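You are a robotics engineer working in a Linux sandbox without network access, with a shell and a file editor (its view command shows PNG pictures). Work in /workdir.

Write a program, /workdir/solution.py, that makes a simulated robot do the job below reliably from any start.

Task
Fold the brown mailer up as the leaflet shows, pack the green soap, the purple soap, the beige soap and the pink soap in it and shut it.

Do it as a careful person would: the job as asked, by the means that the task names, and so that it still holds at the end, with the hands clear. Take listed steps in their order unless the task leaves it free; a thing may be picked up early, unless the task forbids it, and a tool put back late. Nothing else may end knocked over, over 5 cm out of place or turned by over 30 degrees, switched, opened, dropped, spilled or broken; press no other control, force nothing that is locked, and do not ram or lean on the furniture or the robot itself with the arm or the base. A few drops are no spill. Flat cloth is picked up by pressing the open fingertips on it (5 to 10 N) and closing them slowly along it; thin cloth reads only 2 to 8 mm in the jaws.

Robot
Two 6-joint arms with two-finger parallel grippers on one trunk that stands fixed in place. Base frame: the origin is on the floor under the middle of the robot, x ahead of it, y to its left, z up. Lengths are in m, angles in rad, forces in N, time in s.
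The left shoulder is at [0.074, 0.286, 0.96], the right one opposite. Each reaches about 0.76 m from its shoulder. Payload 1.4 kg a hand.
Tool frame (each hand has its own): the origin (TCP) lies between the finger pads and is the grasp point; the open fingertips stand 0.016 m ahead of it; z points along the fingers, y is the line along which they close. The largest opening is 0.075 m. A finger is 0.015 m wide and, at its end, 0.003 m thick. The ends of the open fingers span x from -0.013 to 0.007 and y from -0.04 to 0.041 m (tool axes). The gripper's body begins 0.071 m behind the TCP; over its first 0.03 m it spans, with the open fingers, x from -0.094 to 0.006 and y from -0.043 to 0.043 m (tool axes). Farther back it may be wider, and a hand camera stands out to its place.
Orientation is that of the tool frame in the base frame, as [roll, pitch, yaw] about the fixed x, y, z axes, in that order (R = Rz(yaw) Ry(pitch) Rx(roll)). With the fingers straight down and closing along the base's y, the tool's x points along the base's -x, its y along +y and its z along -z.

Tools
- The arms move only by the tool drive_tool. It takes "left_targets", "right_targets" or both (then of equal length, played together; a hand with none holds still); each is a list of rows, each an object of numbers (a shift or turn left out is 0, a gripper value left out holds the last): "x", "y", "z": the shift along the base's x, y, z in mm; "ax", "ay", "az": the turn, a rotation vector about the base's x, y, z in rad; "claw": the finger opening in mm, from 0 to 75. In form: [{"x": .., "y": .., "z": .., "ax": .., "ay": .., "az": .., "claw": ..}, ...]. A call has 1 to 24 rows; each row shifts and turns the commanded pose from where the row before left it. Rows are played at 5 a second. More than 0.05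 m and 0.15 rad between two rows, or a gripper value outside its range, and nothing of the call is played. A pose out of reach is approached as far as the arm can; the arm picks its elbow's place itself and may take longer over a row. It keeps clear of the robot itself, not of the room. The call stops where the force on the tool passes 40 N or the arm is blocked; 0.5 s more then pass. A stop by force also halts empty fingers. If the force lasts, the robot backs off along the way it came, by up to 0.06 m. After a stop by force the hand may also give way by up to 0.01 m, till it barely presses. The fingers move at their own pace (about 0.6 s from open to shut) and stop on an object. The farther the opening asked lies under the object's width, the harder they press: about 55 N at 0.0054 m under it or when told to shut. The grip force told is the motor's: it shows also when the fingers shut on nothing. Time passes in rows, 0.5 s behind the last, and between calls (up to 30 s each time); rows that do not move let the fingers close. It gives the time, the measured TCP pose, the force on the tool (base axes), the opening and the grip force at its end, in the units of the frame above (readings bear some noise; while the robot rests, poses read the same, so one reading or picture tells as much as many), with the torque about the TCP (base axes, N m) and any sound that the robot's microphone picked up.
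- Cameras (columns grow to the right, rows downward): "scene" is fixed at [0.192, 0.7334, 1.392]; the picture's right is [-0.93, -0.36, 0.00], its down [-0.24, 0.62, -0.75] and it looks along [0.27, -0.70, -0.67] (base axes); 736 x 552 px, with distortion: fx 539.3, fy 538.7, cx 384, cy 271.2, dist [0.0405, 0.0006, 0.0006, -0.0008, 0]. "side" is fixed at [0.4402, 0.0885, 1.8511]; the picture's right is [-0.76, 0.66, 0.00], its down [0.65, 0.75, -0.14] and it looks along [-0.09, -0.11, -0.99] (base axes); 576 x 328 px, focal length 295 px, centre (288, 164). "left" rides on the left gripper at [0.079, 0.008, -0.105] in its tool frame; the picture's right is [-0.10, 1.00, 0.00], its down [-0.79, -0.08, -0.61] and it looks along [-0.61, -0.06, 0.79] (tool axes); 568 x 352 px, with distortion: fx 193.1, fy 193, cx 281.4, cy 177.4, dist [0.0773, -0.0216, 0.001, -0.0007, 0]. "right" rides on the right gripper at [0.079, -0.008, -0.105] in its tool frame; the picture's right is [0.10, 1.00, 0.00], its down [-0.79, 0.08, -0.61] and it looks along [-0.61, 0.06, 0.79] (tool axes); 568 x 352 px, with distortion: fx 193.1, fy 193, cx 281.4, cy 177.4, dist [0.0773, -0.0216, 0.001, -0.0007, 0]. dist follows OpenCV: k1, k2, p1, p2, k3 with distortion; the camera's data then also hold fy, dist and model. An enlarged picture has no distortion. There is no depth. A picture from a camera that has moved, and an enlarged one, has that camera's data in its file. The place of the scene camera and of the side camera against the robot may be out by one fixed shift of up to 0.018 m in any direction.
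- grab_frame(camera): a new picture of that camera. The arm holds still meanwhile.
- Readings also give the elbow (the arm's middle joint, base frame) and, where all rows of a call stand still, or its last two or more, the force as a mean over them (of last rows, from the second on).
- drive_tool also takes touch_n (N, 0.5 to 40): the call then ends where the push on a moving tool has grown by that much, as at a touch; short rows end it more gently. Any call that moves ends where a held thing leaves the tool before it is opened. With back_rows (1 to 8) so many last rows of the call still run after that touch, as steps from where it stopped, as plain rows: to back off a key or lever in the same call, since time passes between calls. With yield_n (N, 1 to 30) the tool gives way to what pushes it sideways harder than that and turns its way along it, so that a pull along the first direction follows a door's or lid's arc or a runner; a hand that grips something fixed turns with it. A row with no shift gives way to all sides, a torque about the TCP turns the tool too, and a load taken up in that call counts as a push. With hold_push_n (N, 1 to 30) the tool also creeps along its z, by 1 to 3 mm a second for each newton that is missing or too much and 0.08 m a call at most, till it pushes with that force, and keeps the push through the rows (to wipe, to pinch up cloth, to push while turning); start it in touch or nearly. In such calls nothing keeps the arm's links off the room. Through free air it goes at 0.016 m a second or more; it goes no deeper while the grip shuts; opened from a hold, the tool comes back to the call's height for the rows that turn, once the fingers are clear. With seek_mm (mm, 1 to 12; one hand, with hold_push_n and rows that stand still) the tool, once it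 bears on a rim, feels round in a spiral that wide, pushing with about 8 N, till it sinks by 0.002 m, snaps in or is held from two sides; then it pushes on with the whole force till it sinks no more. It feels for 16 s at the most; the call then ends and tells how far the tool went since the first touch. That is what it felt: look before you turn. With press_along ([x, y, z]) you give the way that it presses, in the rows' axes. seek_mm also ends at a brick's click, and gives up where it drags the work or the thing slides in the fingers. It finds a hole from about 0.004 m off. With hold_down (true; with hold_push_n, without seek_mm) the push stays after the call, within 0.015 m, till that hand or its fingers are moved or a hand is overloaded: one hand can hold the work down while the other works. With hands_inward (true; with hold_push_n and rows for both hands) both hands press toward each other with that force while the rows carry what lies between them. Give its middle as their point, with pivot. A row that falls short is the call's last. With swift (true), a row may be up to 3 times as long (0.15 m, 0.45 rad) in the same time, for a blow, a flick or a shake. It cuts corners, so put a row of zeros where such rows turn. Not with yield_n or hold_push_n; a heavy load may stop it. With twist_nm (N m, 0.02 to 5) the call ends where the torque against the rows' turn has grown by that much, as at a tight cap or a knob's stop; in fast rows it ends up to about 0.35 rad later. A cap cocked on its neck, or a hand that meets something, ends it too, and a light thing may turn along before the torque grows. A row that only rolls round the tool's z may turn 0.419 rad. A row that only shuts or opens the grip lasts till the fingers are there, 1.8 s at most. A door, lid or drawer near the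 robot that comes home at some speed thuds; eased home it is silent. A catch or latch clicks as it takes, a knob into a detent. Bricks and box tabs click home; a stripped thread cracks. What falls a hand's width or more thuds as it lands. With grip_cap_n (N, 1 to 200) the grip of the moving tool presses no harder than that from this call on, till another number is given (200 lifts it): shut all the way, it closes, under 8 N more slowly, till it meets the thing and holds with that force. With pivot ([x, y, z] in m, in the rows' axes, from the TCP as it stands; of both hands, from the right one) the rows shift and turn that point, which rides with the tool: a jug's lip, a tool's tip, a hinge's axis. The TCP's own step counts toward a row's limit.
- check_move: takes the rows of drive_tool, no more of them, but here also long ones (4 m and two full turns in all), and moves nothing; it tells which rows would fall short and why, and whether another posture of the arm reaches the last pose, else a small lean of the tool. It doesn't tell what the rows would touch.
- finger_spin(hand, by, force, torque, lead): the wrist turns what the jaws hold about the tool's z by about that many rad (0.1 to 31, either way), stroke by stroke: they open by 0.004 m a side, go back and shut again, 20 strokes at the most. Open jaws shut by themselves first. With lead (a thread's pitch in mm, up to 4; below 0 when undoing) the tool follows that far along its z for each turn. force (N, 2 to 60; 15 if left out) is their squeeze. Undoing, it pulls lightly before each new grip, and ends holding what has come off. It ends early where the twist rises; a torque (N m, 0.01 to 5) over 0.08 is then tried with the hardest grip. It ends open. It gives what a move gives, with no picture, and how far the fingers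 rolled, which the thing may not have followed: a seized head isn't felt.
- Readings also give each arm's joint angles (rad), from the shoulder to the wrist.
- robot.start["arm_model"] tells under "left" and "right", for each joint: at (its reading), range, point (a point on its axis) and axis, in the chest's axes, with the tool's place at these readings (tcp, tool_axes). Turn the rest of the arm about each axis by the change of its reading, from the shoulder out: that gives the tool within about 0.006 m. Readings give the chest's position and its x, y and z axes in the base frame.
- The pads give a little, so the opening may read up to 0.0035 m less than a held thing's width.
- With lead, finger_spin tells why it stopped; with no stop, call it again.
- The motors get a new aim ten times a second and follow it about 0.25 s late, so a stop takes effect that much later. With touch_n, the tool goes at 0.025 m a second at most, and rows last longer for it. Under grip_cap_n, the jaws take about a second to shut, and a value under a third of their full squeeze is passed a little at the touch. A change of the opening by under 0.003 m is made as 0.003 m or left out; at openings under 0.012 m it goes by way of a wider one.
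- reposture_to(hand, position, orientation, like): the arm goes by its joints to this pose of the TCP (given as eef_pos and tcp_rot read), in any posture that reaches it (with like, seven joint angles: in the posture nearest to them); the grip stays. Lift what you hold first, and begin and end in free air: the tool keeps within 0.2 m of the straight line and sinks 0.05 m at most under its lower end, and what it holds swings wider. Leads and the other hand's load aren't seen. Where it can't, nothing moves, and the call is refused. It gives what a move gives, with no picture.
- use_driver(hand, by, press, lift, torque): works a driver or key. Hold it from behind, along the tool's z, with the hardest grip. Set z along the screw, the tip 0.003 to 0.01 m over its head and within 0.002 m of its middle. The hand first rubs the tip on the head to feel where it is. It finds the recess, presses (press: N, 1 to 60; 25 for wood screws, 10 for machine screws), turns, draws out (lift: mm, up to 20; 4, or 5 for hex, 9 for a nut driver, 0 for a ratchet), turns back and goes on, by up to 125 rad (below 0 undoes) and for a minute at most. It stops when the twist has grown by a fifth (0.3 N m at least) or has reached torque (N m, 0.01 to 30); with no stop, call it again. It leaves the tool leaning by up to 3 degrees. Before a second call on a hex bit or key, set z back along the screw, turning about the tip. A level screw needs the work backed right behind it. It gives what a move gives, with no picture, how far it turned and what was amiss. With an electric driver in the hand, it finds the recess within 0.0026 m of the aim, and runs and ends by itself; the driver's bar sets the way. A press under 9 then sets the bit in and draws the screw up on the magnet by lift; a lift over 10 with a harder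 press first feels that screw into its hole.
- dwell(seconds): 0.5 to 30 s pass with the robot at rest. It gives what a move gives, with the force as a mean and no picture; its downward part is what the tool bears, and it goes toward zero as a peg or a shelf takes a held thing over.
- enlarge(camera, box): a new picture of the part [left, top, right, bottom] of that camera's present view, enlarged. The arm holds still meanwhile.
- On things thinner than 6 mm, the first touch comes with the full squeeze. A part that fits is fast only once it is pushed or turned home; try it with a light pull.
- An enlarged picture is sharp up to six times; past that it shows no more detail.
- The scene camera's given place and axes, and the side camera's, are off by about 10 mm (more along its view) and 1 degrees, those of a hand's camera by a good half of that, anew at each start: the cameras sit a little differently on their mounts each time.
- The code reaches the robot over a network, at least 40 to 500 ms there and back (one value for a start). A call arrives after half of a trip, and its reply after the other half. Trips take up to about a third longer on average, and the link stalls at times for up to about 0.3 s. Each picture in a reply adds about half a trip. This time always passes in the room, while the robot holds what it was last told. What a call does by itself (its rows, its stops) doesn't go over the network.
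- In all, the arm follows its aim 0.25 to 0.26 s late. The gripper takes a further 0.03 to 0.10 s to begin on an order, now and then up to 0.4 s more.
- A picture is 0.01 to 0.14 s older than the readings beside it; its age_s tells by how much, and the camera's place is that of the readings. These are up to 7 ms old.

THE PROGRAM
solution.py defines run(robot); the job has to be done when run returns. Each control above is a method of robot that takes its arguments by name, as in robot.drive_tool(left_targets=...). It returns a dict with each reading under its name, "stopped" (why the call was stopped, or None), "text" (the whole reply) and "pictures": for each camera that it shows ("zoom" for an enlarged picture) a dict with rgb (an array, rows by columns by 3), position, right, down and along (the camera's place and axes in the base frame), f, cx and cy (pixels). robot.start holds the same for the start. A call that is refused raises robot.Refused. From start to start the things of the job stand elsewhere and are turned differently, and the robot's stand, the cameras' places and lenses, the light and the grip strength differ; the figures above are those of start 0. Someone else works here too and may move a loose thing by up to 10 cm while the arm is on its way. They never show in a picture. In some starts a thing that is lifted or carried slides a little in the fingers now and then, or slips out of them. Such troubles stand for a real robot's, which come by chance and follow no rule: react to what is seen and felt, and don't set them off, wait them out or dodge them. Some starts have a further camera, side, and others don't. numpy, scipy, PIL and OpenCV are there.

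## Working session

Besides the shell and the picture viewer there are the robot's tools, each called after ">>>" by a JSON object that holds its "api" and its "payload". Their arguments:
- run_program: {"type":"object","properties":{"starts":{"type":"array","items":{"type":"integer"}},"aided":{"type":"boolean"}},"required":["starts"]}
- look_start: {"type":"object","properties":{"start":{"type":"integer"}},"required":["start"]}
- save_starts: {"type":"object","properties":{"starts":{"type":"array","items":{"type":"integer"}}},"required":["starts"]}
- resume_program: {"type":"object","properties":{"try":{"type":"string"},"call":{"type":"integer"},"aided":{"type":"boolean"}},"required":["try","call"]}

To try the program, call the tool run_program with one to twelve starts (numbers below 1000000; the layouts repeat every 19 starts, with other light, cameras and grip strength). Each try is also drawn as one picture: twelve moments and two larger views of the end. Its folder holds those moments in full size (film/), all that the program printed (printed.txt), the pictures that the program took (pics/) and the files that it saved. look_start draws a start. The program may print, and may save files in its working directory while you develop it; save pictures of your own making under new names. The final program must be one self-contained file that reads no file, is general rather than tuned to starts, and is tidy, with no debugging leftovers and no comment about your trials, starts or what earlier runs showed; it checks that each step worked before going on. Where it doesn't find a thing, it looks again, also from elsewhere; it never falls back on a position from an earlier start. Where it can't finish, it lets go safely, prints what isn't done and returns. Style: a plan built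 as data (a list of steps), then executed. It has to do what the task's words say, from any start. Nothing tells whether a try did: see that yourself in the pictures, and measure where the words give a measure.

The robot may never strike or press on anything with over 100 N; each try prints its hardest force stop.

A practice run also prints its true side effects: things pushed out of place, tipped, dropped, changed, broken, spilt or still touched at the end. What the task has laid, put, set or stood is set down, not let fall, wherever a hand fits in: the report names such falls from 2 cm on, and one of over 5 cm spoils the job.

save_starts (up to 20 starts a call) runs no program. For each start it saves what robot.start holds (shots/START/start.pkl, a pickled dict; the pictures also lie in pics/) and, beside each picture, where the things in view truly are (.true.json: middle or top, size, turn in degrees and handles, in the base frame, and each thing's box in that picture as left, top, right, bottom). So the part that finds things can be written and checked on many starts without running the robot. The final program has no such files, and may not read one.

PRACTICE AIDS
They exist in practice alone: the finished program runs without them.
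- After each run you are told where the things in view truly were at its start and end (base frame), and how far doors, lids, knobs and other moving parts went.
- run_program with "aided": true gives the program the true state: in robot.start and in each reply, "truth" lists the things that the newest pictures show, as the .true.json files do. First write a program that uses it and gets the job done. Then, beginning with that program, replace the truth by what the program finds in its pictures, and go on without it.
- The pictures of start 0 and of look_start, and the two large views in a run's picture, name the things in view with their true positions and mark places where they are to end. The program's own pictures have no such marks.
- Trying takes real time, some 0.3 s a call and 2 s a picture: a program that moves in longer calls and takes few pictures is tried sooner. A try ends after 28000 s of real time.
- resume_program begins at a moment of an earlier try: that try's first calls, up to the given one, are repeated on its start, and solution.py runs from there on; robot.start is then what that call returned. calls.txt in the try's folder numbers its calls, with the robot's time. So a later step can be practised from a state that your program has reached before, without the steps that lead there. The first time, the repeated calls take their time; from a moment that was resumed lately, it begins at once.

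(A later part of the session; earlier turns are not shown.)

```bash
cd /workdir; cat dev/bench.py
```

```text
# ---------------------------------------------------------------- choosing hands and postures

TURNS = np.array([rot(EZ * way) @ rot(EY * tilt) @ rot(EZ * roll) @ axes(-EZ, -EX)
                  for tilt in np.arange(0, 73, 12) * DEG
                  for way in np.arange(0, 360 if tilt else 1, 22.5) * DEG
                  for roll in np.arange(0, 360, 22.5) * DEG])
SIDE_OF = {"left": 1, "right": -1}
PARKED = {hand: frame(axes([0.25, 0.1 * side, -1], -EX), (0.34, 0.47 * side, 0.96)) for hand, side in SIDE_OF.items()}
LINE_OF_SIGHT, WATCH_OPENING = unit([-0.34, 0, 1]), 70 * MM
VIEWPOINTS = np.array([(0.25, 0.55, -0.8), (0.5, 0.4, -0.75), (0, 0.75, -0.65)])
TRUNK_ROOM = 27 * MM
TIP_MIDDLE = np.array([0.5, 0, 16]) * MM
GRIP_LEAVE, GRIP_OPENING, CARD_GRIP, HOLDING_PUSH = 42 * MM, 16 * MM, 200, 12


def finger_corners(depth):
    """Corners of the shut fingers, at their end and depth behind it, from the middle of their end."""
    return np.array([[x, side * (1.65 * MM + 0.176 * d), -d] for d in (0, depth)
                     for x in (5.5 * MM, -5.5 * MM - 0.92 * d) for side in (1, -1)])


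def finger_reach(turns, way, depth):
    """How far the last stretch of the shut fingers reaches along the way, beyond the middle of their end."""
    return (np.swapaxes(turns @ finger_corners(depth).T, -1, -2) * way[..., None, :]).sum(-1).max(-1)


def finger_slope(turns, way):
    return finger_reach(turns, way, 1) - finger_reach(turns, way, 0)


def touching(turns, point, way, depth=0):
    """Tool poses whose shut fingers end at the point and reach just as far along the way as it lies."""
    return frame(turns, point - turns @ TIP_MIDDLE - way * finger_reach(turns, way, depth)[..., None])


def straddling(across, inward, most, step=5):
    """Turns of a hand that closes along across, with its fingers within an angle of inward."""
    return np.array([rot(across * lean) @ axes(inward, np.cross(across, inward) * flip)
                     for lean in np.arange(-most, most + 1, step) * DEG for flip in (1, -1)])


def without(cloud, points, radius=0.02):
    return cloud[cKDTree(np.reshape(points, (-1, 3))).query(cloud)[0] > radius]


class Stroke(NamedTuple):
    """A motion of one hand that can be made with the hand turned in many ways."""

    course: Callable    # turns -> the key poses, from the one that it waits in, and how well each turn suits
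    turns: np.ndarray
    scenes: list        # for each key pose, the points of the mailer that are to be kept clear of
    openings: list
    about: object = None
    press: float = 0    # how hard the hand bears down
    alone: int = 0      # how many key poses are passed before the other hand comes
    takes: object = NOTHING     # the middle of the loose thing that it picks up


class Job(NamedTuple):
    """Something to be done by the best of several strokes, while the other hand may have a job that holds the mailer."""

    strokes: list
    perform: Callable   # takes the choice
    bends: tuple = ()   # the creases that it may change
    hold: object = None


class Choice(NamedTuple):
    score: float
    arm: Arm
    stroke: Stroke
    turn: np.ndarray

    def poses(self):
        return np.array(self.stroke.course(self.turn)[0])

    def cloud(self, first=0):
        arm, poses, openings = self.arm, self.poses()[first:], self.stroke.openings[first:]
        return arm_cloud(arm, np.array([*poses, arm.placed(arm.strained(arm.solve(poses[-1]), self.stroke.press))]), [*openings, openings[-1]])


class Way(NamedTuple):
    score: float
    job: Job
    work: Choice
    hold: Choice


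class Bench(Driver):
    """Both arms at the table, with what is known of the things on it."""

    def __init__(self, robot):
        super().__init__(robot)
        self.tracker = Tracker(self.arms)
        self.fixed, self.tray, self.edge = NOTHING, None, None
        self.soaps, self.lifted, self.packed = dict.fromkeys(SOAP_TINTS), set(), set()
        self.clicks = dict.fromkeys(SIDES, 0)
        self.squeezed = None    # the side whose rolled wall was last felt between the fingers
        self.swung = set()      # the creases that may have changed since the last survey
        self.caution = 1        # the share of their usual margins that the hands keep from things
        self.tried = {hand: [] for hand in HANDS}   # the postures in which this step was tried

    @property
    def things(self):
        """Points on all that is on the table besides the mailer and what is in it."""
        loose = [apply(pose, SOAP_SKIN[::3]) for name, pose in self.soaps.items() if pose is not None and name not in self.packed]
        if self.tray is not None and all(pose is None for pose in self.soaps.values()):
            loose = [thinned(MAP[self.tray], 10 * MM) + 0.025 * EZ]
        return np.vstack([self.fixed, *loose])

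    def sight(self, arm):
        return Sight(arm, self.shoot(arm), self.other(arm))

    def look(self, arm):
        """Check on the mailer with one camera, shortly before that hand touches it."""
        sight = self.sight(arm)
        before = apply(inv(self.tracker.box()) @ arm.pose(), TIP)
        self.tracker.update([sight])
        lost = self.tracker.share < 0.35 and not self.other(arm).holds
        if lost or norm(apply(inv(self.tracker.box()) @ arm.pose(), TIP) - before) > 0.02:
            raise Trouble("the mailer isn't where it was")
        return sight

    def watching(self, target, way, distance):
        """The stroke that holds the hand's camera where it sees the target along this way."""
        cloud = self.mailer_cloud()

        def course(turns):
            rays = turns @ LINE_OF_SIGHT
            pose = frame(turns, target - distance * rays - turns @ MOUNTS["left"][:3, 3])
            room = cKDTree(cloud).query(apply(pose, TIP), distance_upper_bound=0.07)[0]
            return [pose] * 2, 12 * (rays @ way - 1) + 2 * (turns[..., 0] @ EZ) - 10 * distance + 2 - 9 * (room < 0.06)
        return Stroke(course, TURNS, [cloud] * 2, [WATCH_OPENING] * 2)

    def watch(self, arms, target, way, distance=0.28):
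        """Of these arms, take the one that gets there best to where it sees the target; gives that arm."""
        strokes = [self.watching(target, unit(way), distance + more) for more in (0, 0.06)]
        choices = [self.best(arm, strokes, self.body(self.other(arm)) if self.other(arm).holds else NOTHING) for arm in arms if not arm.load]
        choice = max(filter(None, choices), key=lambda choice: choice.score, default=None)
        if choice and norm(choice.poses()[0][:3, 3] - choice.arm.aim[:3, 3]) > 0.02:
            self.travel(choice.arm, choice.poses()[0], WATCH_OPENING)
        return choice.arm if choice else arms[0]

    def watch_mailer(self, arm, way):
        cloud = self.mailer_cloud()
        return self.watch([arm], (cloud.min(0) + cloud.max(0)) / 2, way * [1, -SIDE_OF[arm.hand], 1])

    def make_out(self, arms):
        """Look at the mailer with these hands' cameras, from other sides if it isn't made out."""
        for way, least in zip(VIEWPOINTS, (0.84, 0.8, 0.7)):
            for arm in sorted(arms, key=lambda arm: norm(arm.aim[:3, 3] - self.tracker.box()[:3, 3])):
                self.watch_mailer(arm, way)
            if self.tracker.update([self.sight(arm) for arm in arms], sorted(self.swung), least):
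                return
            self.swung.update([BASE, *np.nonzero(self.tracker.folds > 10 * DEG)[0]])
            self.tracker.doubt(10 * MM, self.swung, 4 * DEG)
        raise Trouble("the mailer can't be made out")

    def survey(self):
        self.let_go()
        self.make_out(list(self.arms.values()))
        self.swung.clear()
        self.tracker.rivals = []

    def mailer_cloud(self, folds=None):
        return BLANK.cloud(self.tracker.frames(folds))

    def swept(self, stroke):
        """Where the mailer's panels go in a stroke."""
        return np.vstack([NOTHING, without(thinned(np.vstack(stroke.scenes), 4 * MM), self.mailer_cloud(), 8 * MM)])

    def body(self, arm):
        return arm_cloud(arm, np.array([arm.pose(), arm.placed(arm.order)]), arm.opening)

    def roomy(self, arm, stroke, poses, qs, some, clouds, other):
        """Those of some turns in which the stroke stays clear, and how clear. The robot itself goes by where the hands are told to be."""
        room = np.full(len(some), 2.5)
        for k, (opening, cloud) in enumerate(zip(stroke.openings, clouds)):
            if len(some):
                order = arm.strained(qs[k, some], stroke.press * (k > 0))
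                room = np.minimum(room, trunk_gap(apply(chain(arm.hand, order)[0], shape(opening).hull)).min(1) / TRUNK_ROOM)
                room = np.minimum(room, clearance(arm, poses[k, some], opening, cloud) / self.caution)
                if stroke.press and k == len(clouds) - 1:
                    room = np.minimum(room, clearance(arm, arm.placed(order), opening, other, floor=0))
                some, room = some[room >= 1], room[room >= 1]
        return some, room

    def best(self, arm, strokes, other=NOTHING):
        """The best way for this arm to make one of the strokes, clear of all things and the other arm's cloud."""
        found = None
        for stroke in strokes:
            poses, merit = stroke.course(stroke.turns)
            poses = np.array(poses)
            qs = arm.solve(poses)
            free = leeway(qs).min(0)
            score = merit + 2.5 * np.minimum(free, 0.3) - 0.1 * norm(qs[0] - arm.q)
            for q in self.tried[arm.hand]:
                score -= 0.7 * np.exp(-norm(qs[1] - q) ** 2 / 0.1)
            ranked = [i for i in np.argsort(-score) if free[i] > 0.07 and merit[i] > -5]
            things = without(self.things, stroke.takes, 0.036)
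            clouds = [np.vstack([scene, things, NOTHING if k < stroke.alone else other]) for k, scene in enumerate(stroke.scenes)]
            for k in range(0, len(ranked), 64):
                some = np.array(ranked[k:k + 64])
                if found and score[some[0]] + 1.5 < found.score:
                    break
                some, room = self.roomy(arm, stroke, poses, qs, some, clouds, other)
                for i, total in zip(some, score[some] + room - 1):
                    if not found or total > found.score:
                        found = Choice(total, arm, stroke, stroke.turns[i])
        return found

    def way_to(self, arm, goal, opening):
        return route(arm, goal, min(opening, arm.claw), np.vstack([self.mailer_cloud(), self.things]), self.body(self.other(arm)))

    def travel(self, arm, goal, opening):
        """Take the hand to the goal through free air; the other hand makes way if it has to."""
        other = self.other(arm)
        if not other.holds and clearance(other, other.pose()[None], other.claw, arm_cloud(arm, goal[None], opening), False)[0] < 0.02:
            self.park(other)
        try:
            way = self.way_to(arm, goal, opening)
        except Trouble:
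            if other.holds:
                raise
            self.park(other)
            way = self.way_to(arm, goal, opening)
        arm.claw, before = min(opening, arm.claw), arm.q
        self.move(arm, way + way[-1:], pace=0.03, claws=[arm.claw] * len(way) + [opening])
        arm.learn_lags(before)

    def park(self, arm):
        self.move(arm, self.way_to(arm, PARKED[arm.hand], arm.claw), pace=0.035)

    def clear_for(self, choice):
        """Take the other hand away, if it is idle and near the stroke."""
        other, busy = self.other(choice.arm), np.vstack([choice.cloud(), self.swept(choice.stroke)])
        if not other.holds and clearance(other, other.pose()[None], other.claw, busy, False)[0] < 0.03:
            self.park(other)

    def arrive(self, choice):
        """Bring the hand to where its stroke begins, by what its camera sees there."""
        arm = choice.arm
        self.travel(arm, choice.poses()[0], choice.stroke.openings[0])
        self.look(arm)
        self.move(arm, choice.poses()[0], settle=1, within=2 * MM)
        arm.lead = np.zeros(3)

    def let_go(self):
        """Take the hands that are at work away from it, the holding one last."""
        for arm in sorted(self.arms.values(), key=lambda arm: arm.holds):
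            if arm.lead is not None:
                self.release(arm)

    def ease(self, arm):
        """Let the creases that the hand keeps bent spring back slowly; a sudden start would tip the mailer over."""
        (creases, rests), arm.bent, bent = arm.bent, None, self.tracker.folds.copy()
        grip = inv(self.tracker.frames()[creases[-1]]) @ arm.pose()
        self.tracker.folds[creases] = rests
        self.tracker.doubt(3 * MM, creases)
        poses = [self.tracker.frames(folds)[creases[-1]] @ grip for folds in np.linspace(bent, self.tracker.folds, 6)[1:]]
        self.move(arm, poses, np.outer(np.linspace(0.9, 0.2, 5), arm.force), pace=0.008)

    def release(self, arm):
        """Stop pushing, open the fingers if they hold card, and draw them back."""
        if arm.bent:
            self.ease(arm)
        self.move(arm, arm.pose())
        if arm.opening > arm.claw + 0.5 * MM and not arm.load:
            self.set_claw(arm, arm.opening + GRIP_OPENING)
        self.leave(arm, backed(arm.aim, GRIP_LEAVE))

    def leave(self, arm, poses, **options):
        self.move(arm, poses, **options)
        arm.lead = arm.anchor = None
        self.tracker.doubt(2 * MM)

    def grasp(self, choice):
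        """Close the hand on the card; the light mailer falls in with it."""
        arm = choice.arm
        self.arrive(choice)
        self.move(arm, choice.poses()[1], pace=0.008, settle=1)
        self.set_claw(arm, 0, grip_cap_n=CARD_GRIP)
        self.tracker.doubt(2 * MM)
        if not 0.6 * MM < arm.opening < 3.5 * MM:
            raise Trouble("the fingers missed the card")

    def plan(self, job):
        """The best hand and posture for the job and for its hold, or None."""
        pairs, holds = [], job.hold.strokes if job.hold else []
        for arm in self.arms.values():
            for stroke in job.strokes:
                work = self.best(arm, [stroke])
                hold = work and holds and self.best(self.other(arm), holds, np.vstack([work.cloud(), self.swept(stroke)]))
                if work and holds and not hold:
                    fingers = shape(0).skin[shape(0).skin[:, 2] > -0.04]
                    hold = self.best(self.other(arm), holds, np.vstack([*apply(work.poses(), fingers), self.swept(stroke)]))
                    work = hold and self.best(arm, [stroke], hold.cloud(hold.stroke.alone))
                if work:
                    pairs.append(Way(work.score + (0.5 * hold.score if hold else 0), job, work, hold))
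        return max(pairs, key=lambda way: way.score, default=None)

    def do(self, way):
        self.swung.update(way.job.bends)
        for choice in filter(None, (way.work, way.hold)):
            self.tried[choice.arm.hand].append(choice.arm.solve(choice.poses()[1]))
        if way.hold:
            self.swung.update(way.job.hold.bends)
            self.clear_for(way.hold)
            way.job.hold.perform(way.hold)
            way.hold.arm.anchor = apply(way.hold.arm.reading, TIP)
        self.clear_for(way.work)
        way.job.perform(way.work)
```

```bash
cd /workdir; cat dev/step.sh; for s in 45 60 52 58 51 44 53 56 38 40 43 46; do echo "--- $s"; dev/step.sh 089_$s 10 1 | grep -E "iron|press|survey" | cut -c1-170 | grep -v "^ *c[0-9]* \. iron " | head -8; done
```

```text
#!/bin/bash
# step.sh run_start step [notes]
f=/workdir/runs/${1%_*}_start${1#*_}/log.txt
awk -v k=$2 '/^==/{p=($2==k)} p' $f | { [ -n "$3" ] && cat || grep -v " : "; } | sed 's/  */ /g; s/\[ /[/g; s/ real[0-9]* cpu[0-9]*.*//' | cut -c1-190
--- 45
 c534 survey 0.84 d1.1
 c539 survey 0.89 d4.3 fw=84(84) low=48(48)
 c539 ironing at[410 241 -73] r s1.3 z[-4 4 -8] x[-9 -2 4] | hold l s1.5 z[0 1 -10] x[0 -10 -1]
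 c557 survey 0.95 d4.9
 c569 . press [-0.7 2.9 -12. ] tip[42.9 17.3 56.6] w0.0 g38 F[1 -2 -9]
 c570 . press [-1. 3.9 -17. ] tip[44.5 18. 56.2] w0.0 g38 F[-1 -1 -14] rwtT=60(87) riw=13(6)
 c571 . press [-1.2 4.8 -21. ] tip[44.9 17. 55. ] w0.0 g38 F[-2 -1 -19]
 c572 . ironed tip[44.7 17.3 55.1] w0.0 g38 F[-2 -1 -19]
--- 60
 c710 survey 0.91 d2.8 lid=-3 lbe=86(87)
 c710 ironing at[400 100 -72] r s0.6 z[-4 -1 -9] x[-9 -1 4] | hold l s1.6 z[1 0 -10] x[0 -10 0]
 c726 survey 0.97 d1.8
 c737 . press [-0.8 2.9 -12. ] tip[44.1 -7.2 52.5] w0.0 g41 F[2 -1 -9] row=53(86) rwtT=60(95)
 c738 . press [-1.1 3.8 -17. ] tip[43. -7.5 52.8] w0.0 g41 F[2 -2 -11]
 c739 . press [-1.4 4.8 -21. ] tip[44.8 -8.5 51.4] w0.0 g41 F[1 -2 -15] riw=13(5)
 c740 . ironed tip[44.3 -7.1 52.2] w0.0 g41 F[1 -2 -15]
 c750 survey 0.89 d2.2 bw=47 rbe=89(87) rfe=84(84) row=52(52) rwtT=51(57) riw=9(2) lbe=88(87) M(394,102,0,-74,0)
--- 52
 c568 survey 0.92 d4.0 bw=36
 c568 ironing at[413 126 -71] r s2.2 z[-4 2 -9] x[-9 -1 4] | hold l s1.6 z[1 1 -10] x[0 -10 -1]
 c584 survey 0.83 d0.2
 c586 survey 0.89 d3.3
 c598 . press [-0.9 2.9 -12. ] tip[42.7 6.6 57.3] w0.0 g39 F[2 -3 -9] rwtT=60(71) riw=13(24)
 c599 . press [-1.2 3.8 -17. ] tip[42.1 7.2 57.1] w0.0 g39 F[2 -4 -14] rwtT=60(78) riw=13(17)
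 c600 . press [-1.5 4.8 -21. ] tip[43.3 6.4 56.3] w0.0 g39 F[1 -4 -18] rwtT=60(85) riw=13(11)
 c601 . ironed tip[42.9 6.3 55.9] w0.0 g39 F[1 -4 -18] rwtT=60(88)
--- 58
 c520 ironing at[450 66 -91] r s0.3 z[-4 -1 -9] x[-9 -1 4] | hold l s1.9 z[0 1 -10] x[0 -10 -1]
 c536 survey 0.92 d1.9
 c547 . press [0. 3. -12.] tip[47.1 -12.4 53.3] w0.0 g40 F[1 -1 -8] row=53(84) rwtT=60(95)
 c548 . press [0.1 4. -17. ] tip[45.1 -10.6 52.2] w0.0 g39 F[0 -1 -14]
 c549 . press [0.1 5. -21. ] tip[45.4 -11.9 51.1] w0.0 g40 F[-1 -1 -17]
 c550 . ironed tip[45. -13.2 51.2] w0.0 g39 F[0 -1 -16]
 c560 survey 0.88 d4.4 bw=47 row=47(47) rwtT=48(57) riw=11(2) lbe=87(85) M(464,65,0,-90,0)
--- 51
 c583 survey 0.91 d0.9
 c583 ironing at[429 153 -82] r s1.5 z[-5 3 -8] x[-9 -3 4] | hold l s1.5 z[0 0 -10] x[0 -10 0]
 c599 survey 0.94 d7.1
 c611 . press [-0.4 3. -12. ] tip[43.9 2.3 57.7] w0.0 g39 F[0 0 -12]
 c612 . press [-0.5 4. -17. ] tip[43.9 1.2 56.1] w0.0 g39 F[0 0 -17]
 c613 . press [-0.6 5. -21. ] tip[41.4 0.2 57.4] w0.0 g39 F[0 0 -20]
 c614 . ironed tip[40.2 -0.4 56.7] w0.0 g38 F[0 0 -20] rwtT=60(62) riw=13(30)
 c624 survey 0.89 d4.0 fw=77 bw=47 rbe=87(86) rwtT=44(35) riw=9(18) lbe=89(87) M(439,156,0,-83,0)
--- 44
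 c593 survey 0.87 d6.2 bw=36 row=47(47)
 c593 ironing at[428 126 -95] r s0.6 z[-5 2 -8] x[-8 -4 4] | hold l s1.5 z[0 1 -10] x[0 -10 -1]
 c608 survey 0.97 d6.0
 c620 . press [0.2 3. -12. ] tip[45.3 -6. 56.3] w0.0 g43 F[2 -2 -10]
 c621 . press [0.3 4. -17. ] tip[47.8 -6.3 54.8] w0.0 g42 F[1 -2 -13] rwtT=60(91)
 c622 . press [0.4 5. -21. ] tip[48.6 -6.7 54. ] w0.0 g42 F[0 -2 -17] riw=13(4)
 c623 . ironed tip[48.6 -6.4 53.5] w0.0 g42 F[1 -2 -16] row=53(88)
 c633 survey 0.87 d3.9 bw=48 rbe=89(87) rwtT=47(55) riw=10(2) low=42(40) M(445,128,0,-94,0)
--- 53
 c503 survey 0.90 d5.2 M(398,46,0,-86,0)
 c503 ironing at[401 47 -86] r s1.7 z[-4 2 -9] x[-9 -1 4] | hold l s1.5 z[0 0 -10] x[0 -10 0]
 c519 survey 0.92 d1.0
 c531 . press [-0.2 3. -12. ] tip[44.9 13.3 57.5] w0.0 g38 F[1 -3 -9] rwtT=60(73) riw=13(20)
 c532 . press [-0.3 4. -17. ] tip[47.3 4.4 56.6] w0.0 g37 F[1 -2 -13] rwtT=60(77)
 c533 . press [-0.3 5. -21. ] tip[45.2 9.9 57.9] w0.0 g38 F[-1 -1 -18] rwtT=60(80) riw=13(14)
 c534 . ironed tip[44.7 10. 56.5] w0.0 g38 F[-1 -1 -17] rwtT=60(90) riw=13(9)
 c544 survey 0.90 d0.7 fw=85 bw=47 rfe=89(88) row=52(52) rwtT=52(53) lbe=92(90) M(401,46,0,-86,0)
--- 56
 c740 survey 0.93 d3.9 lid=-3 M(368,58,0,-99,0)
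 c740 ironing at[375 60 -98] r s0.8 z[-5 1 -9] x[-8 -4 4] | hold l s2.0 z[2 -1 -10] x[-2 -10 1]
 c757 survey 0.96 d64.9 bw=75(74) row=44
 c802 . press [1.1 2.8 -12. ] tip[169.9 20.9 89.8] w0.0 g44 F[0 0 0]
 c806 . press [1.5 3.7 -17. ] tip[172. 18.3 78.8] w0.0 g44 F[0 0 0]
 c810 . press [1.9 4.6 -21. ] tip[173.5 14.5 70.9] w0.0 g44 F[0 0 0] row=53(44)
 c811 . ironed tip[173.6 14.7 70.9] w0.0 g44 F[-1 0 -1]
 c829 survey 0.95 d1.9 bw=43 row=41(41) rwtT=-5(0) riw=6(-0) lbe=82(85)
--- 38
 c605 survey 0.92 d2.4 bw=36
 c605 ironing at[413 50 -82] r s1.4 z[-4 1 -9] x[-9 -1 4] | hold l s1.5 z[1 1 -10] x[0 -10 -1]
 c621 survey 0.82 d0.1
 c623 survey 0.97 d2.7
 c635 . press [-0.4 3. -12. ] tip[42.8 6.8 56.4] w0.0 g38 F[2 -3 -9] rwtT=60(84) riw=13(11)
 c636 . press [-0.5 4. -17. ] tip[43.7 6.9 56.1] w0.0 g38 F[1 -2 -14] rwtT=60(89) riw=13(6)
 c637 . press [-0.6 5. -21. ] tip[44.6 8.5 57.8] w0.0 g38 F[0 -2 -18]
 c638 . ironed tip[44.6 8.8 57.8] w0.0 g38 F[0 -2 -18]
--- 40
 c497 survey 0.94 d2.7 bw=39
 c497 ironing at[404 46 -87] r s1.6 z[-4 4 -8] x[-9 -2 4] | hold l s1.5 z[0 1 -10] x[0 -10 -1]
 c512 survey 0.85 d1.6
 c523 . press [-0.1 3. -12. ] tip[46.3 22.2 56.3] w0.0 g34 F[-1 0 -12] rwtT=60(84) riw=13(9)
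 c524 . press [-0.2 4. -17. ] tip[46.8 19.8 54.2] w0.0 g34 F[-1 -1 -17] rwtT=60(88) riw=13(6)
 c525 . press [-0.2 5. -21. ] tip[48.9 19.7 53.4] w0.0 g33 F[-1 -1 -18] row=53(87) rwtT=60(93)
 c526 . ironed tip[50.1 19.7 52.9] w0.0 g34 F[0 -1 -17]
 c536 survey 0.93 d0.7 bw=47 rbe=88(86) row=52(52) rwtT=56(56) riw=3(3)
--- 43
 c536 survey 0.92 d1.3
 c536 ironing at[413 103 -87] r s-0.0 z[-4 1 -9] x[-9 -2 4] | hold l s1.6 z[0 1 -10] x[0 -10 -1]
 c553 survey 0.94 d20.4
 c579 . press [0.2 3. -12. ] tip[89.3 -8.5 60.2] w0.0 g38 F[0 0 0] rbe=88(90)
 c583 . press [0.3 4. -17. ] tip[91.2 -7.9 53.2] w0.0 g39 F[0 0 0] riw=13(2)
 c587 . press [0.3 5. -21. ] tip[90.1 -7.6 53.1] w0.0 g38 F[-1 0 -1]
 c588 . ironed tip[90.1 -7.6 53.1] w0.0 g39 F[-1 0 -1]
 c601 survey 0.88 d3.8 bw=46 rbe=87(85) row=50(51) rwtT=-3(1) riw=8(1) lbe=90(87)
--- 46
 c506 survey 0.90 d6.3
 c506 ironing at[414 42 -81] r s2.0 z[-4 4 -8] x[-9 -2 4] | hold l s1.5 z[0 0 -10] x[0 -10 0]
 c520 survey 0.90 d4.0
 c531 . press [-0.5 3. -12. ] tip[46.7 7.7 55.6] w0.0 g43 F[-1 0 -12] rwtT=60(85) riw=13(9)
 c532 . press [-0.7 3.9 -17. ] tip[47.6 1.9 55. ] w0.0 g43 F[-1 0 -16] rwtT=60(89) riw=13(5)
 c533 . press [-0.9 4.9 -21. ] tip[45.3 5.1 56. ] w0.0 g43 F[-2 0 -17]
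 c534 . ironed tip[45.1 5.6 56.3] w0.0 g42 F[-3 1 -18] riw=13(3)
 c544 survey 0.93 d1.4 bw=46 rbe=85(83) row=51(52) rwtT=47(53) riw=9(2) low=41(40)
```

```bash
cd /workdir; dev/step.sh 089_56 10 1 | head -50; echo; dev/step.sh 089_43 10 1 | head -45
```

```text
== 10 s18 c719 t1370
 c719 carry at[393 81 -118] r s3.0 z[-1 1 -10] x[10 0 -1] 
 c722 look r 0.68 d0.4
 c732 . carried miss[0. -3.4 -0.5] tip[101.7 -42.6 28.2] w2.0 g57 F[-1 0 6] bw=38(36) lbe=75(85) M(365,58,2,-99,1)
 c740 survey 0.93 d3.9 lid=-3 M(368,58,0,-99,0)
 c740 ironing at[375 60 -98] r s0.8 z[-5 1 -9] x[-8 -4 4] | hold l s2.0 z[2 -1 -10] x[-2 -10 1]
 c743 look l 0.95 d2.4
 c749 : miss[-6.3 -12.7 -14.9] lead[0. 0. 0.]
 c750 : miss[-6.2 -10.3 -11.6] lead[3.8 7.6 0. ]
 c751 : miss[-5.9 -8.3 -7.9] lead[7.5 13.8 0. ]
 c752 : miss[-4.8 -5.8 -4.1] lead[11. 18.8 0. ]
 c753 : miss[7.3 25.3 0.9] lead[13.9 22.2 0. ]
 c754 : miss[4.9 10.1 0.6] lead[9.5 7. 0. ]
 c754 . twisted tip[-84.8 43. 34.4] w1.6 g57 F[0 -7 -1] bw=90(74) lbe=76(91) M(342,78,0,-113,0)
 c757 survey 0.96 d64.9 bw=75(74) row=44
 !! c758 right hand : row 10 (row 10: joint 6 at its end (1 is at the shoulder); short by 0.028 m and 0.035 rad)
 c762 look r 0.93 d0.2
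 !! c763 right hand : row 1 (row 1: joint 6 at its end (1 is at the shoulder); short by 0.019 m and 0.017 rad)
 !! c767 right hand : row 1 (row 1: joint 6 at its end (1 is at the shoulder); short by 0.041 m and 0.052 rad)
 !! c771 right hand : row 1 (row 1: joint 6 at its end (1 is at the shoulder); short by 0.018 m and 0.035 rad)
 c774 : miss[3.8 33.7 34.3] lead[0. 0. 0.]
 c774 . iron [-1.4 -0.2 0. ] tip[173.9 22.9 98.7] w0.0 g44 F[0 0 0] row=53 rwtT=60(0) riw=13(-0)
 !! c775 right hand : row 1 (row 1: joint 6 at its end (1 is at the shoulder); short by 0.024 m and 0.017 rad)
 c778 : miss[40.3 34.3 19.5] lead[-2.3 -20.2 -12. ]
 c778 . iron [-1.6 -0.3 0. ] tip[173.6 23.2 99. ] w0.0 g45 F[0 0 0]
 !! c779 right hand : row 1 (row 1: joint 6 at its end (1 is at the shoulder); short by 0.036 m and 0.07 rad)
 c782 : miss[63.1 35.1 11.8] lead[-11. -26.1 -12. ]
 c782 . iron [-1.6 -0.3 0. ] tip[172.8 23.8 99.7] w0.0 g43 F[-1 0 -1]
 !! c783 right hand : row 1 (row 1: joint 6 at its end (1 is at the shoulder); short by 0.032 m and 0.087 rad)
 c786 : miss[87.7 34. 14.3] lead[-11. -26.1 -12. ]
 c786 . iron [-1.9 -0.6 0. ] tip[171.4 22.7 99.6] w0.0 g44 F[0 0 -1] M(339,77,0,-113,0)
 !! c787 right hand : row 1 (row 1: joint 6 at its end (1 is at the shoulder); short by 0.04 m and 0.087 rad)
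 c790 : miss[107.6 33.2 20.2] lead[-11.3 -25.2 -12. ]
 c790 . iron [-3.1 -0.3 0. ] tip[170.7 21.7 99.5] w0.0 g44 F[-1 0 -1]
 !! c791 right hand : row 1 (row 1: joint 6 at its end (1 is at the shoulder); short by 0.043 m and 0.087 rad)
 c794 : miss[118.7 33.2 29.1] lead[-13.6 -19.7 -12. ]
 c794 . iron [-3. -0.9 0. ] tip[171. 20.6 98.4] w0.0 g44 F[-1 0 -1]
 !! c795 right hand : row 1 (row 1: joint 6 at its end (1 is at the shoulder); short by 0.034 m and 0.052 rad)
 c798 : miss[117.4 32.9 42.2] lead[-16.7 -12. -12. ]
 c798 . iron [-3. -0.6 0. ] tip[170.1 20.6 97.5] w0.0 g44 F[0 0 -1]
 !! c799 right hand : row 1 (row 1: joint 6 at its end (1 is at the shoulder); short by 0.034 m and 0.035 rad)
 c802 . press [1.1 2.8 -12. ] tip[169.9 20.9 89.8] w0.0 g44 F[0 0 0]
 !! c803 right hand : row 1 (row 1: joint 6 at its end (1 is at the shoulder); short by 0.038 m and 0.052 rad)
 c806 . press [1.5 3.7 -17. ] tip[172. 18.3 78.8] w0.0 g44 F[0 0 0]
 !! c807 right hand : row 1 (row 1: joint 6 at its end (1 is at the shoulder); short by 0.037 m and 0.052 rad)
 c810 . press [1.9 4.6 -21. ] tip[173.5 14.5 70.9] w0.0 g44 F[0 0 0] row=53(44)
 c811 . ironed tip[173.6 14.7 70.9] w0.0 g44 F[-1 0 -1]
 !! c812 right hand : row 1 (row 1: joint 6 at its end (1 is at the shoulder); short by 0.03 m and 0.052 rad)
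 !! c816 right hand : row 5 (row 5: joint 6 at its end (1 is at the shoulder); short by 0.01 m and 0.017 rad)
 !! c825 right hand : row 1 (row 1: joint 6 at its end (1 is at the shoulder); short by 0.01 m and 0.017 rad)

== 10 s15 c517 t1100
 c517 carry at[412 104 -108] r s3.0 z[-1 1 -10] x[10 0 -1] 
 c519 look r 0.85 d1.2
 c528 . carried miss[2.3 -2.1 -0.5] tip[74.7 -34.3 28.1] w2.2 g50 F[1 -3 4] M(415,103,0,-87,0)
 c536 survey 0.92 d1.3
 c536 ironing at[413 103 -87] r s-0.0 z[-4 1 -9] x[-9 -2 4] | hold l s1.6 z[0 1 -10] x[0 -10 -1]
 c539 look l 0.92 d1.3
 c545 : miss[-3.8 -6.6 -2.6] lead[0. 0. 0.]
 c546 : miss[-3.1 -6. -3.3] lead[2.3 4. 0. ]
 c547 : miss[-2.9 -5.4 -2.9] lead[4.1 7.5 0. ]
 c548 : miss[1.6 4. -3.5] lead[5.9 10.8 0. ]
 c549 : miss[2.8 4.3 -3.7] lead[5. 8.4 0. ]
 c550 : miss[1.6 5. -2.5] lead[3.3 5.8 0. ]
 c550 . twisted tip[-82.8 33.2 30.3] w1.5 g50 F[0 0 -9] bw=90(91) lbe=89(96) M(410,110,0,-94,0)
 c553 survey 0.94 d20.4
 c555 look r 0.96 d1.8
 c557 : miss[1.7 -1. -0.9] lead[0. 0. 0.]
 c557 . iron [-1.1 -0.5 0. ] tip[169.1 -11. 65.5] w0.0 g38 F[-3 1 -4] rwtT=60(1) riw=13(1)
 c558 : miss[-0.1 0.9 1.1] lead[-1. 0.6 0. ]
 c558 . iron [-1.2 -0.6 0. ] tip[131.5 -9.2 81.2] w0.0 g39 F[-3 0 0] row=53(65)
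 c559 : miss[0.6 -1.1 -2.1] lead[-1. 0.1 -0.6]
 c559 . iron [-1.3 -0.6 0. ] tip[109.8 -11.2 85.9] w0.0 g39 F[-4 0 0] row=53(78)
 !! c560 right hand : row 4 (row 4: joint 6 at its end (1 is at the shoulder); short by 0.009 m and 0.017 rad)
 c563 : miss[5.2 2.9 2.9] lead[-1.3 0.7 0. ]
 c563 . iron [-0.6 1.2 0. ] tip[88.4 -7.3 88.4] w0.0 g39 F[-1 0 0] rfe=85(90) row=53(90)
 !! c564 right hand : row 1 (row 1: joint 6 at its end (1 is at the shoulder); short by 0.013 m and 0.017 rad)
 c567 : miss[25.2 2.6 10.8] lead[-4.5 -1. -1.8]
 c567 . iron [-0.6 1.4 0. ] tip[85.5 -7.1 90.3] w0.0 g39 F[0 0 0] rwtT=60(4)
 !! c568 right hand : row 1 (row 1: joint 6 at its end (1 is at the shoulder); short by 0.037 m and 0.035 rad)
 c571 : miss[33.7 2.8 20.9] lead[-19.6 -2.6 -8.3]
 c571 . iron [-1.3 -0.2 0. ] tip[82.8 -6.9 90.3] w0.0 g38 F[0 0 0] riw=13(5)
 !! c572 right hand : row 1 (row 1: joint 6 at its end (1 is at the shoulder); short by 0.026 m and 0.035 rad)
 c575 : miss[32.3 2.6 31. ] lead[-19.8 -3. -12. ]
 c575 . iron [-1.4 0.1 0. ] tip[83.2 -7.7 86.5] w0.0 g39 F[0 0 0]
 !! c576 right hand : row 2 (row 2: joint 6 at its end (1 is at the shoulder); short by 0.035 m and 0.087 rad)
 c579 . press [0.2 3. -12. ] tip[89.3 -8.5 60.2] w0.0 g38 F[0 0 0] rbe=88(90)
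 !! c580 right hand : row 1 (row 1: joint 6 at its end (1 is at the shoulder); short by 0.012 m and 0.035 rad)
 c583 . press [0.3 4. -17. ] tip[91.2 -7.9 53.2] w0.0 g39 F[0 0 0] riw=13(2)
 !! c584 right hand : row 2 (row 2: joint 6 at its end (1 is at the shoulder); short by 0.04 m and 0.122 rad)
 c587 . press [0.3 5. -21. ] tip[90.1 -7.6 53.1] w0.0 g38 F[-1 0 -1]
 c588 . ironed tip[90.1 -7.6 53.1] w0.0 g39 F[-1 0 -1]
 !! c589 right hand : row 1 (row 1: joint 6 at its end (1 is at the shoulder); short by 0.011 m and 0.035 rad)
 c601 survey 0.88 d3.8 bw=46 rbe=87(85) row=50(51) rwtT=-3(1) riw=8(1) lbe=90(87)
== 10 s16 c601 t1256
 c601 ironing at[406 108 -94] r s-0.1 z[-5 2 -8] x[-8 -4 4] | hold l s1.3 z[0 2 -10] x[0 -10 -2]
```

```bash
cd /workdir; cat dev/arm.py
```

```text
# ---------------------------------------------------------------- soft joints

STIFFNESS = np.array([80, 80, 80, 10, 10, 10.0])
FRICTION_LAG = np.array([7, 19, 18, 21, 15, 14]) * 1e-3
FLEX = np.array([0.2, 0.6, 0.6, 4.6, 2.7, 0.8]) * 1e-3
PLAY = np.array([3.1, 1.6, 1.1, 0.8, 1.5, 0.7]) * 1e-3
STAND, ZEROS, LEFTOVER, ERRORS = slice(0, 5), slice(5, 11), slice(11, 17), 17
ERROR_MEAN = np.r_[0, 0, 0, 0, -20, 0, 3, 5, -5, -4, -4, np.zeros(6)] * 1e-3
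ERROR_SPREAD = np.r_[8, 4, 4, 5, 8, 8, 12, 10, 50, 20, 40, 0.8, 0.8, 0.8, 5, 5, 5] * 1e-3
TOOL_SHIFT = frame(p=(-0.5 * MM, 0, -1.4 * MM))
MOST_LEAD = 20 * MM
ROW = ("x", "y", "z", "ax", "ay", "az", "claw")
MOUNTS = {"left": frame(rot([-0.495, -0.548, 1.601]), (0.079, 0.008, -0.1045)),
          "right": frame(rot([-0.533, -0.485, 1.415]), (0.079, -0.008, -0.1045))}


class Arm:
    """One arm: what it reads, what it was told, and where its hand truly is by the errors found so far."""

    def __init__(self, hand, reply):
        self.hand, self.errors, self.mount, self.card_tint = hand, ERROR_MEAN.copy(), MOUNTS[hand], None
        self.read(reply)
        self.told_mount = inv(self.reading) @ View(reply["pictures"][hand]).pose
        self.order, self.way, self.force = self.q, np.zeros(6), np.zeros(3)
        self.lag = {1: FRICTION_LAG.copy(), -1: FRICTION_LAG.copy()}
        self.claw, self.aim = self.opening, self.pose()
        self.lead = None        # while it is at work on something: how far it has to aim beyond where it is to be
        self.anchor = None      # while it holds the mailer: where its fingertips were at first
        self.bent = None        # while it keeps creases bent: those creases, and the angles at which they would rest
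        self.load = None

    @property
    def holds(self):
        return self.anchor is not None

    def read(self, reply):
        self.opening = reply[self.hand + "_gripper_width"]
        self.reads(frame(Rot.from_euler("xyz", reply[self.hand + "_tcp_rot"]).as_matrix(), reply[self.hand + "_eef_pos"]))

    def reads(self, pose):
        self.reading, self.q = pose, joints(self.hand, pose)

    def stand(self, errors):
        return shifted(about(SHOULDER[self.hand], [*errors[3:5], 0], 1), errors[:3])

    def placed(self, q, errors=None):
        """True hand poses for joint readings, without the give under load."""
        errors = self.errors if errors is None else errors
        return self.stand(errors) @ chain(self.hand, q + errors[ZEROS])[0] @ nudge(TOOL_SHIFT, errors[LEFTOVER])

    def solve(self, poses):
        nominal = inv(self.stand(self.errors)) @ poses @ inv(nudge(TOOL_SHIFT, self.errors[LEFTOVER]))
        return joints(self.hand, nominal) - self.errors[ZEROS]

    def give(self, q, order):
        load = weight(self.hand, q) - (order - q) * STIFFNESS
        return FLEX * load + PLAY * np.tanh(load / (STIFFNESS * 0.003))

    def pose(self):
        return self.placed(self.q + self.give(self.q, self.order))

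    def lags(self, way):
        return np.where(way > 0, self.lag[1], self.lag[-1]) * way

    def spring(self, q, force):
        return torques(self.hand, q, force) / STIFFNESS

    def strained(self, q, press):
        """The order that makes the hand bear down so hard at these joint angles."""
        return q + self.spring(q, -press * EZ)

    def orders(self, poses, forces):
        """Joint orders that lead through the poses with these pushes, ahead of the joints' friction."""
        held, out = self.q, []
        for goal, force in zip(self.solve(np.array(poses)), forces):
            spring = self.spring(goal, force)
            goal = goal - self.give(goal, goal + spring + self.lags(self.way))
            self.way = np.where(np.abs(goal - held) > 0.002, np.sign(goal - held), self.way)
            held = np.where((goal - held) * self.way > 0, goal, held)
            out.append(goal + spring + self.lags(self.way))
        self.aim, self.force = poses[-1], forces[-1]
        return out

    def correction(self):
        """An order that takes the hand the rest of the way to its aim."""
        goal = self.solve(self.aim) - self.give(self.q, self.order)
        short, spring = goal - self.q, self.spring(self.q, self.force)
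        spent = self.order - self.q - spring
        moving = np.abs(short) > 0.0012 * np.array([1, 1, 1, 1.5, 2, 4])
        self.way = np.where(moving, np.sign(short), self.way)
        lag = np.where(spent * self.way > 0.7 * FRICTION_LAG, spent, self.lags(self.way))
        return np.where(moving, goal + lag, self.q + 0.7 * spent) + spring

    def learn_lags(self, before):
        """Take the friction of the joints that have just moved through free air from how far they trail."""
        trail = np.clip((self.order - self.q) * self.way, 0.3 * FRICTION_LAG, 2.5 * FRICTION_LAG)
        for way, lag in self.lag.items():
            lag += np.where((self.way == way) & ((self.q - before) * way > 0.03), 0.5 * (trail - lag), 0)

    def miss(self):
        return apply(self.pose(), TIP) - apply(self.aim, TIP)

    def gave(self):
        """How far a holding hand has been pushed aside."""
        return (apply(self.reading, TIP) - self.anchor) * [1, 1, 0] if self.holds else np.zeros(3)

    def effort(self):
        """The push at the fingertips that the motors' effort stands for, friction included."""
        lever = self.spring(self.q, np.eye(3)).T
        return np.linalg.lstsq(lever / FRICTION_LAG[:, None], (self.order - self.q) / FRICTION_LAG, rcond=None)[0]


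def rows_for(arm, orders, claws):
    """The rows that take the arm through these orders, and the order toward which each one leads."""
    poses = chain(arm.hand, np.array([arm.order, *orders]))[0]
    steps = np.hstack([np.diff(poses[:, :3, 3], axis=0) / MM, rotvec(poses[1:, :3, :3] @ inv(poses[:-1])[:, :3, :3])])
    parts = 1 + np.maximum(norm(steps[:, :3]) / 49, norm(steps[:, 3:]) / 0.148).astype(int)
    toward = np.repeat(np.arange(len(orders)), parts)
    table = np.column_stack([steps / parts[:, None], np.divide(claws, MM)])
    return [dict(zip(ROW, row)) for row in table[toward].tolist()], toward


class Driver:
    """Moves the arms through the robot's tools."""

    def __init__(self, robot):
        self.robot, self.heard = robot, []
        self.arms = {hand: Arm(hand, robot.start) for hand in HANDS}

    def other(self, arm):
        return self.arms[OTHER[arm.hand]]

    def shoot(self, arm):
        view = View(self.call("grab_frame", camera=arm.hand)["pictures"][arm.hand])
        arm.reads(view.pose @ inv(arm.told_mount))
        return view

    def call(self, tool, **arguments):
        reply = getattr(self.robot, tool)(**arguments)
        self.heard += str(reply.get("heard", "")).replace(",", " ").split()
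        for arm in self.arms.values():
            if arm.hand + "_eef_pos" in reply:
                arm.read(reply)
        return reply

    def reposture(self, arm):
        """Make the arm's order known again, where it stands; too near the other arm, it has to draw aside first."""
        for _ in range(5):
            here = arm.reading
            with contextlib.suppress(self.robot.Refused):
                self.call("reposture_to", hand=arm.hand, position=here[:3, 3].tolist(),
                          orientation=Rot.from_matrix(here[:3, :3]).as_euler("xyz").tolist())
                arm.order = joints(arm.hand, here)
                return
            self.call("drive_tool", **{arm.hand + "_targets": [{"y": 12 * SIDE_OF[arm.hand], "z": 5}] * 2})
        raise Trouble(f"the {arm.hand} arm is stuck")

    def restart(self, stopped=None):
        """Begin afresh after a stop; the hand that holds the mailer takes up its push again."""
        orders = {arm: arm.order for arm in self.arms.values()}
        for arm in sorted(orders, key=lambda arm: arm.holds):
            self.reposture(arm)
            if arm.holds and arm is not stopped:
                self.call("drive_tool", **{arm.hand + "_targets": rows_for(arm, [orders[arm]], [arm.claw])[0]})
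                arm.order = orders[arm]

    def play(self, arm, orders, claws, patience=2, **options):
        """Play a list of joint orders, each with its opening. Work on the card goes on after a harmless stop."""
        claws = np.clip(np.broadcast_to(claws, len(orders)), 0, 0.075)
        rows, toward = rows_for(arm, orders, claws)
        arm.order, arm.claw = orders[-1], claws[-1]
        for i in range(0, len(rows), 24):
            reply = self.call("drive_tool", **{arm.hand + "_targets": rows[i:i + 24]}, **options)
            stop = reply["stopped"]
            if stop or "out of reach" in reply["text"]:
                self.restart(arm)
                if not patience or stop and (arm.lead is None or arm.load or "force" in stop):
                    arm.aim, arm.force = arm.pose(), np.zeros(3)
                    raise Trouble(stop or "the arm fell short")
                left = toward[i + int(row[1]) - 1:] if (row := re.search(r"row (\d+)", stop or "")) else toward[i + 24:]
                if len(left):
                    self.play(arm, orders[left[0]:], claws[left[0]:], patience - 1, **options)
                return

    def move(self, arm, poses, force=(0, 0, 0), pace=0.012, settle=0, within=MM, claws=None, **options):
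        """Lead the hand through the poses, pace m a row, with its push and opening at the end or at each pose."""
        poses = [arm.aim] + list(np.reshape(poses, (-1, 4, 4)))
        forces = np.vstack([arm.force, np.broadcast_to(force, (len(poses) - 1, 3))])
        claws = np.r_[arm.claw, np.broadcast_to(arm.claw if claws is None else claws, len(poses) - 1)]
        rows = [max(norm(b[:3, 3] - a[:3, 3]) / pace, norm(rotvec(b[:3, :3] @ a[:3, :3].T)) / min(8 * pace, 0.13), 1e-3)
                for a, b in zip(poses, poses[1:])]
        clock = np.r_[0, np.cumsum(np.max([rows, norm(np.diff(forces, axis=0)) / 8, np.abs(np.diff(claws)) / pace], 0))]
        at = np.interp(np.r_[np.linspace(0, clock[-1], int(clock[-1]) + 2)[1:], clock[-1]], clock, np.arange(len(poses)))
        legs = np.minimum(at.astype(int), len(poses) - 2)
        forces = forces[legs] + (at - legs)[:, None] * (forces[legs + 1] - forces[legs])
        orders = arm.orders([blend(poses[i], poses[i + 1], t - i) for i, t in zip(legs, at)], forces)
        self.play(arm, orders, np.interp(at, np.arange(len(poses)), claws), **options)
        self.settle(arm, settle, within)

    def settle(self, arm, times, within=MM):
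        for _ in range(times):
            if norm(arm.miss()) > within and norm(arm.effort() - arm.force) < 14:
                self.play(arm, [arm.correction()] * 2, arm.claw)

    def strive(self, arm, poses, force, dip=0, **options):
        """Move against a load. What the hand then misses by is made up for in the next move: sideways, and down by up to dip."""
        poses = shifted(np.reshape(poses, (-1, 4, 4)), self.other(arm).gave())
        self.move(arm, shifted(poses, arm.lead), force, pace=0.008, **options)
        miss = apply(arm.pose(), TIP) - apply(poses[-1], TIP)
        self.note(arm, f'miss{self.tracker.box()[:3, :3].T @ miss / MM} lead{self.tracker.box()[:3, :3].T @ arm.lead / MM}')
        arm.lead = np.clip(arm.lead - 0.6 * miss, (-MOST_LEAD, -MOST_LEAD, -dip), (MOST_LEAD, MOST_LEAD, 0))
        return miss

    def set_claw(self, arm, opening, **options):
        self.play(arm, [arm.order] * 3, opening, **options)
```

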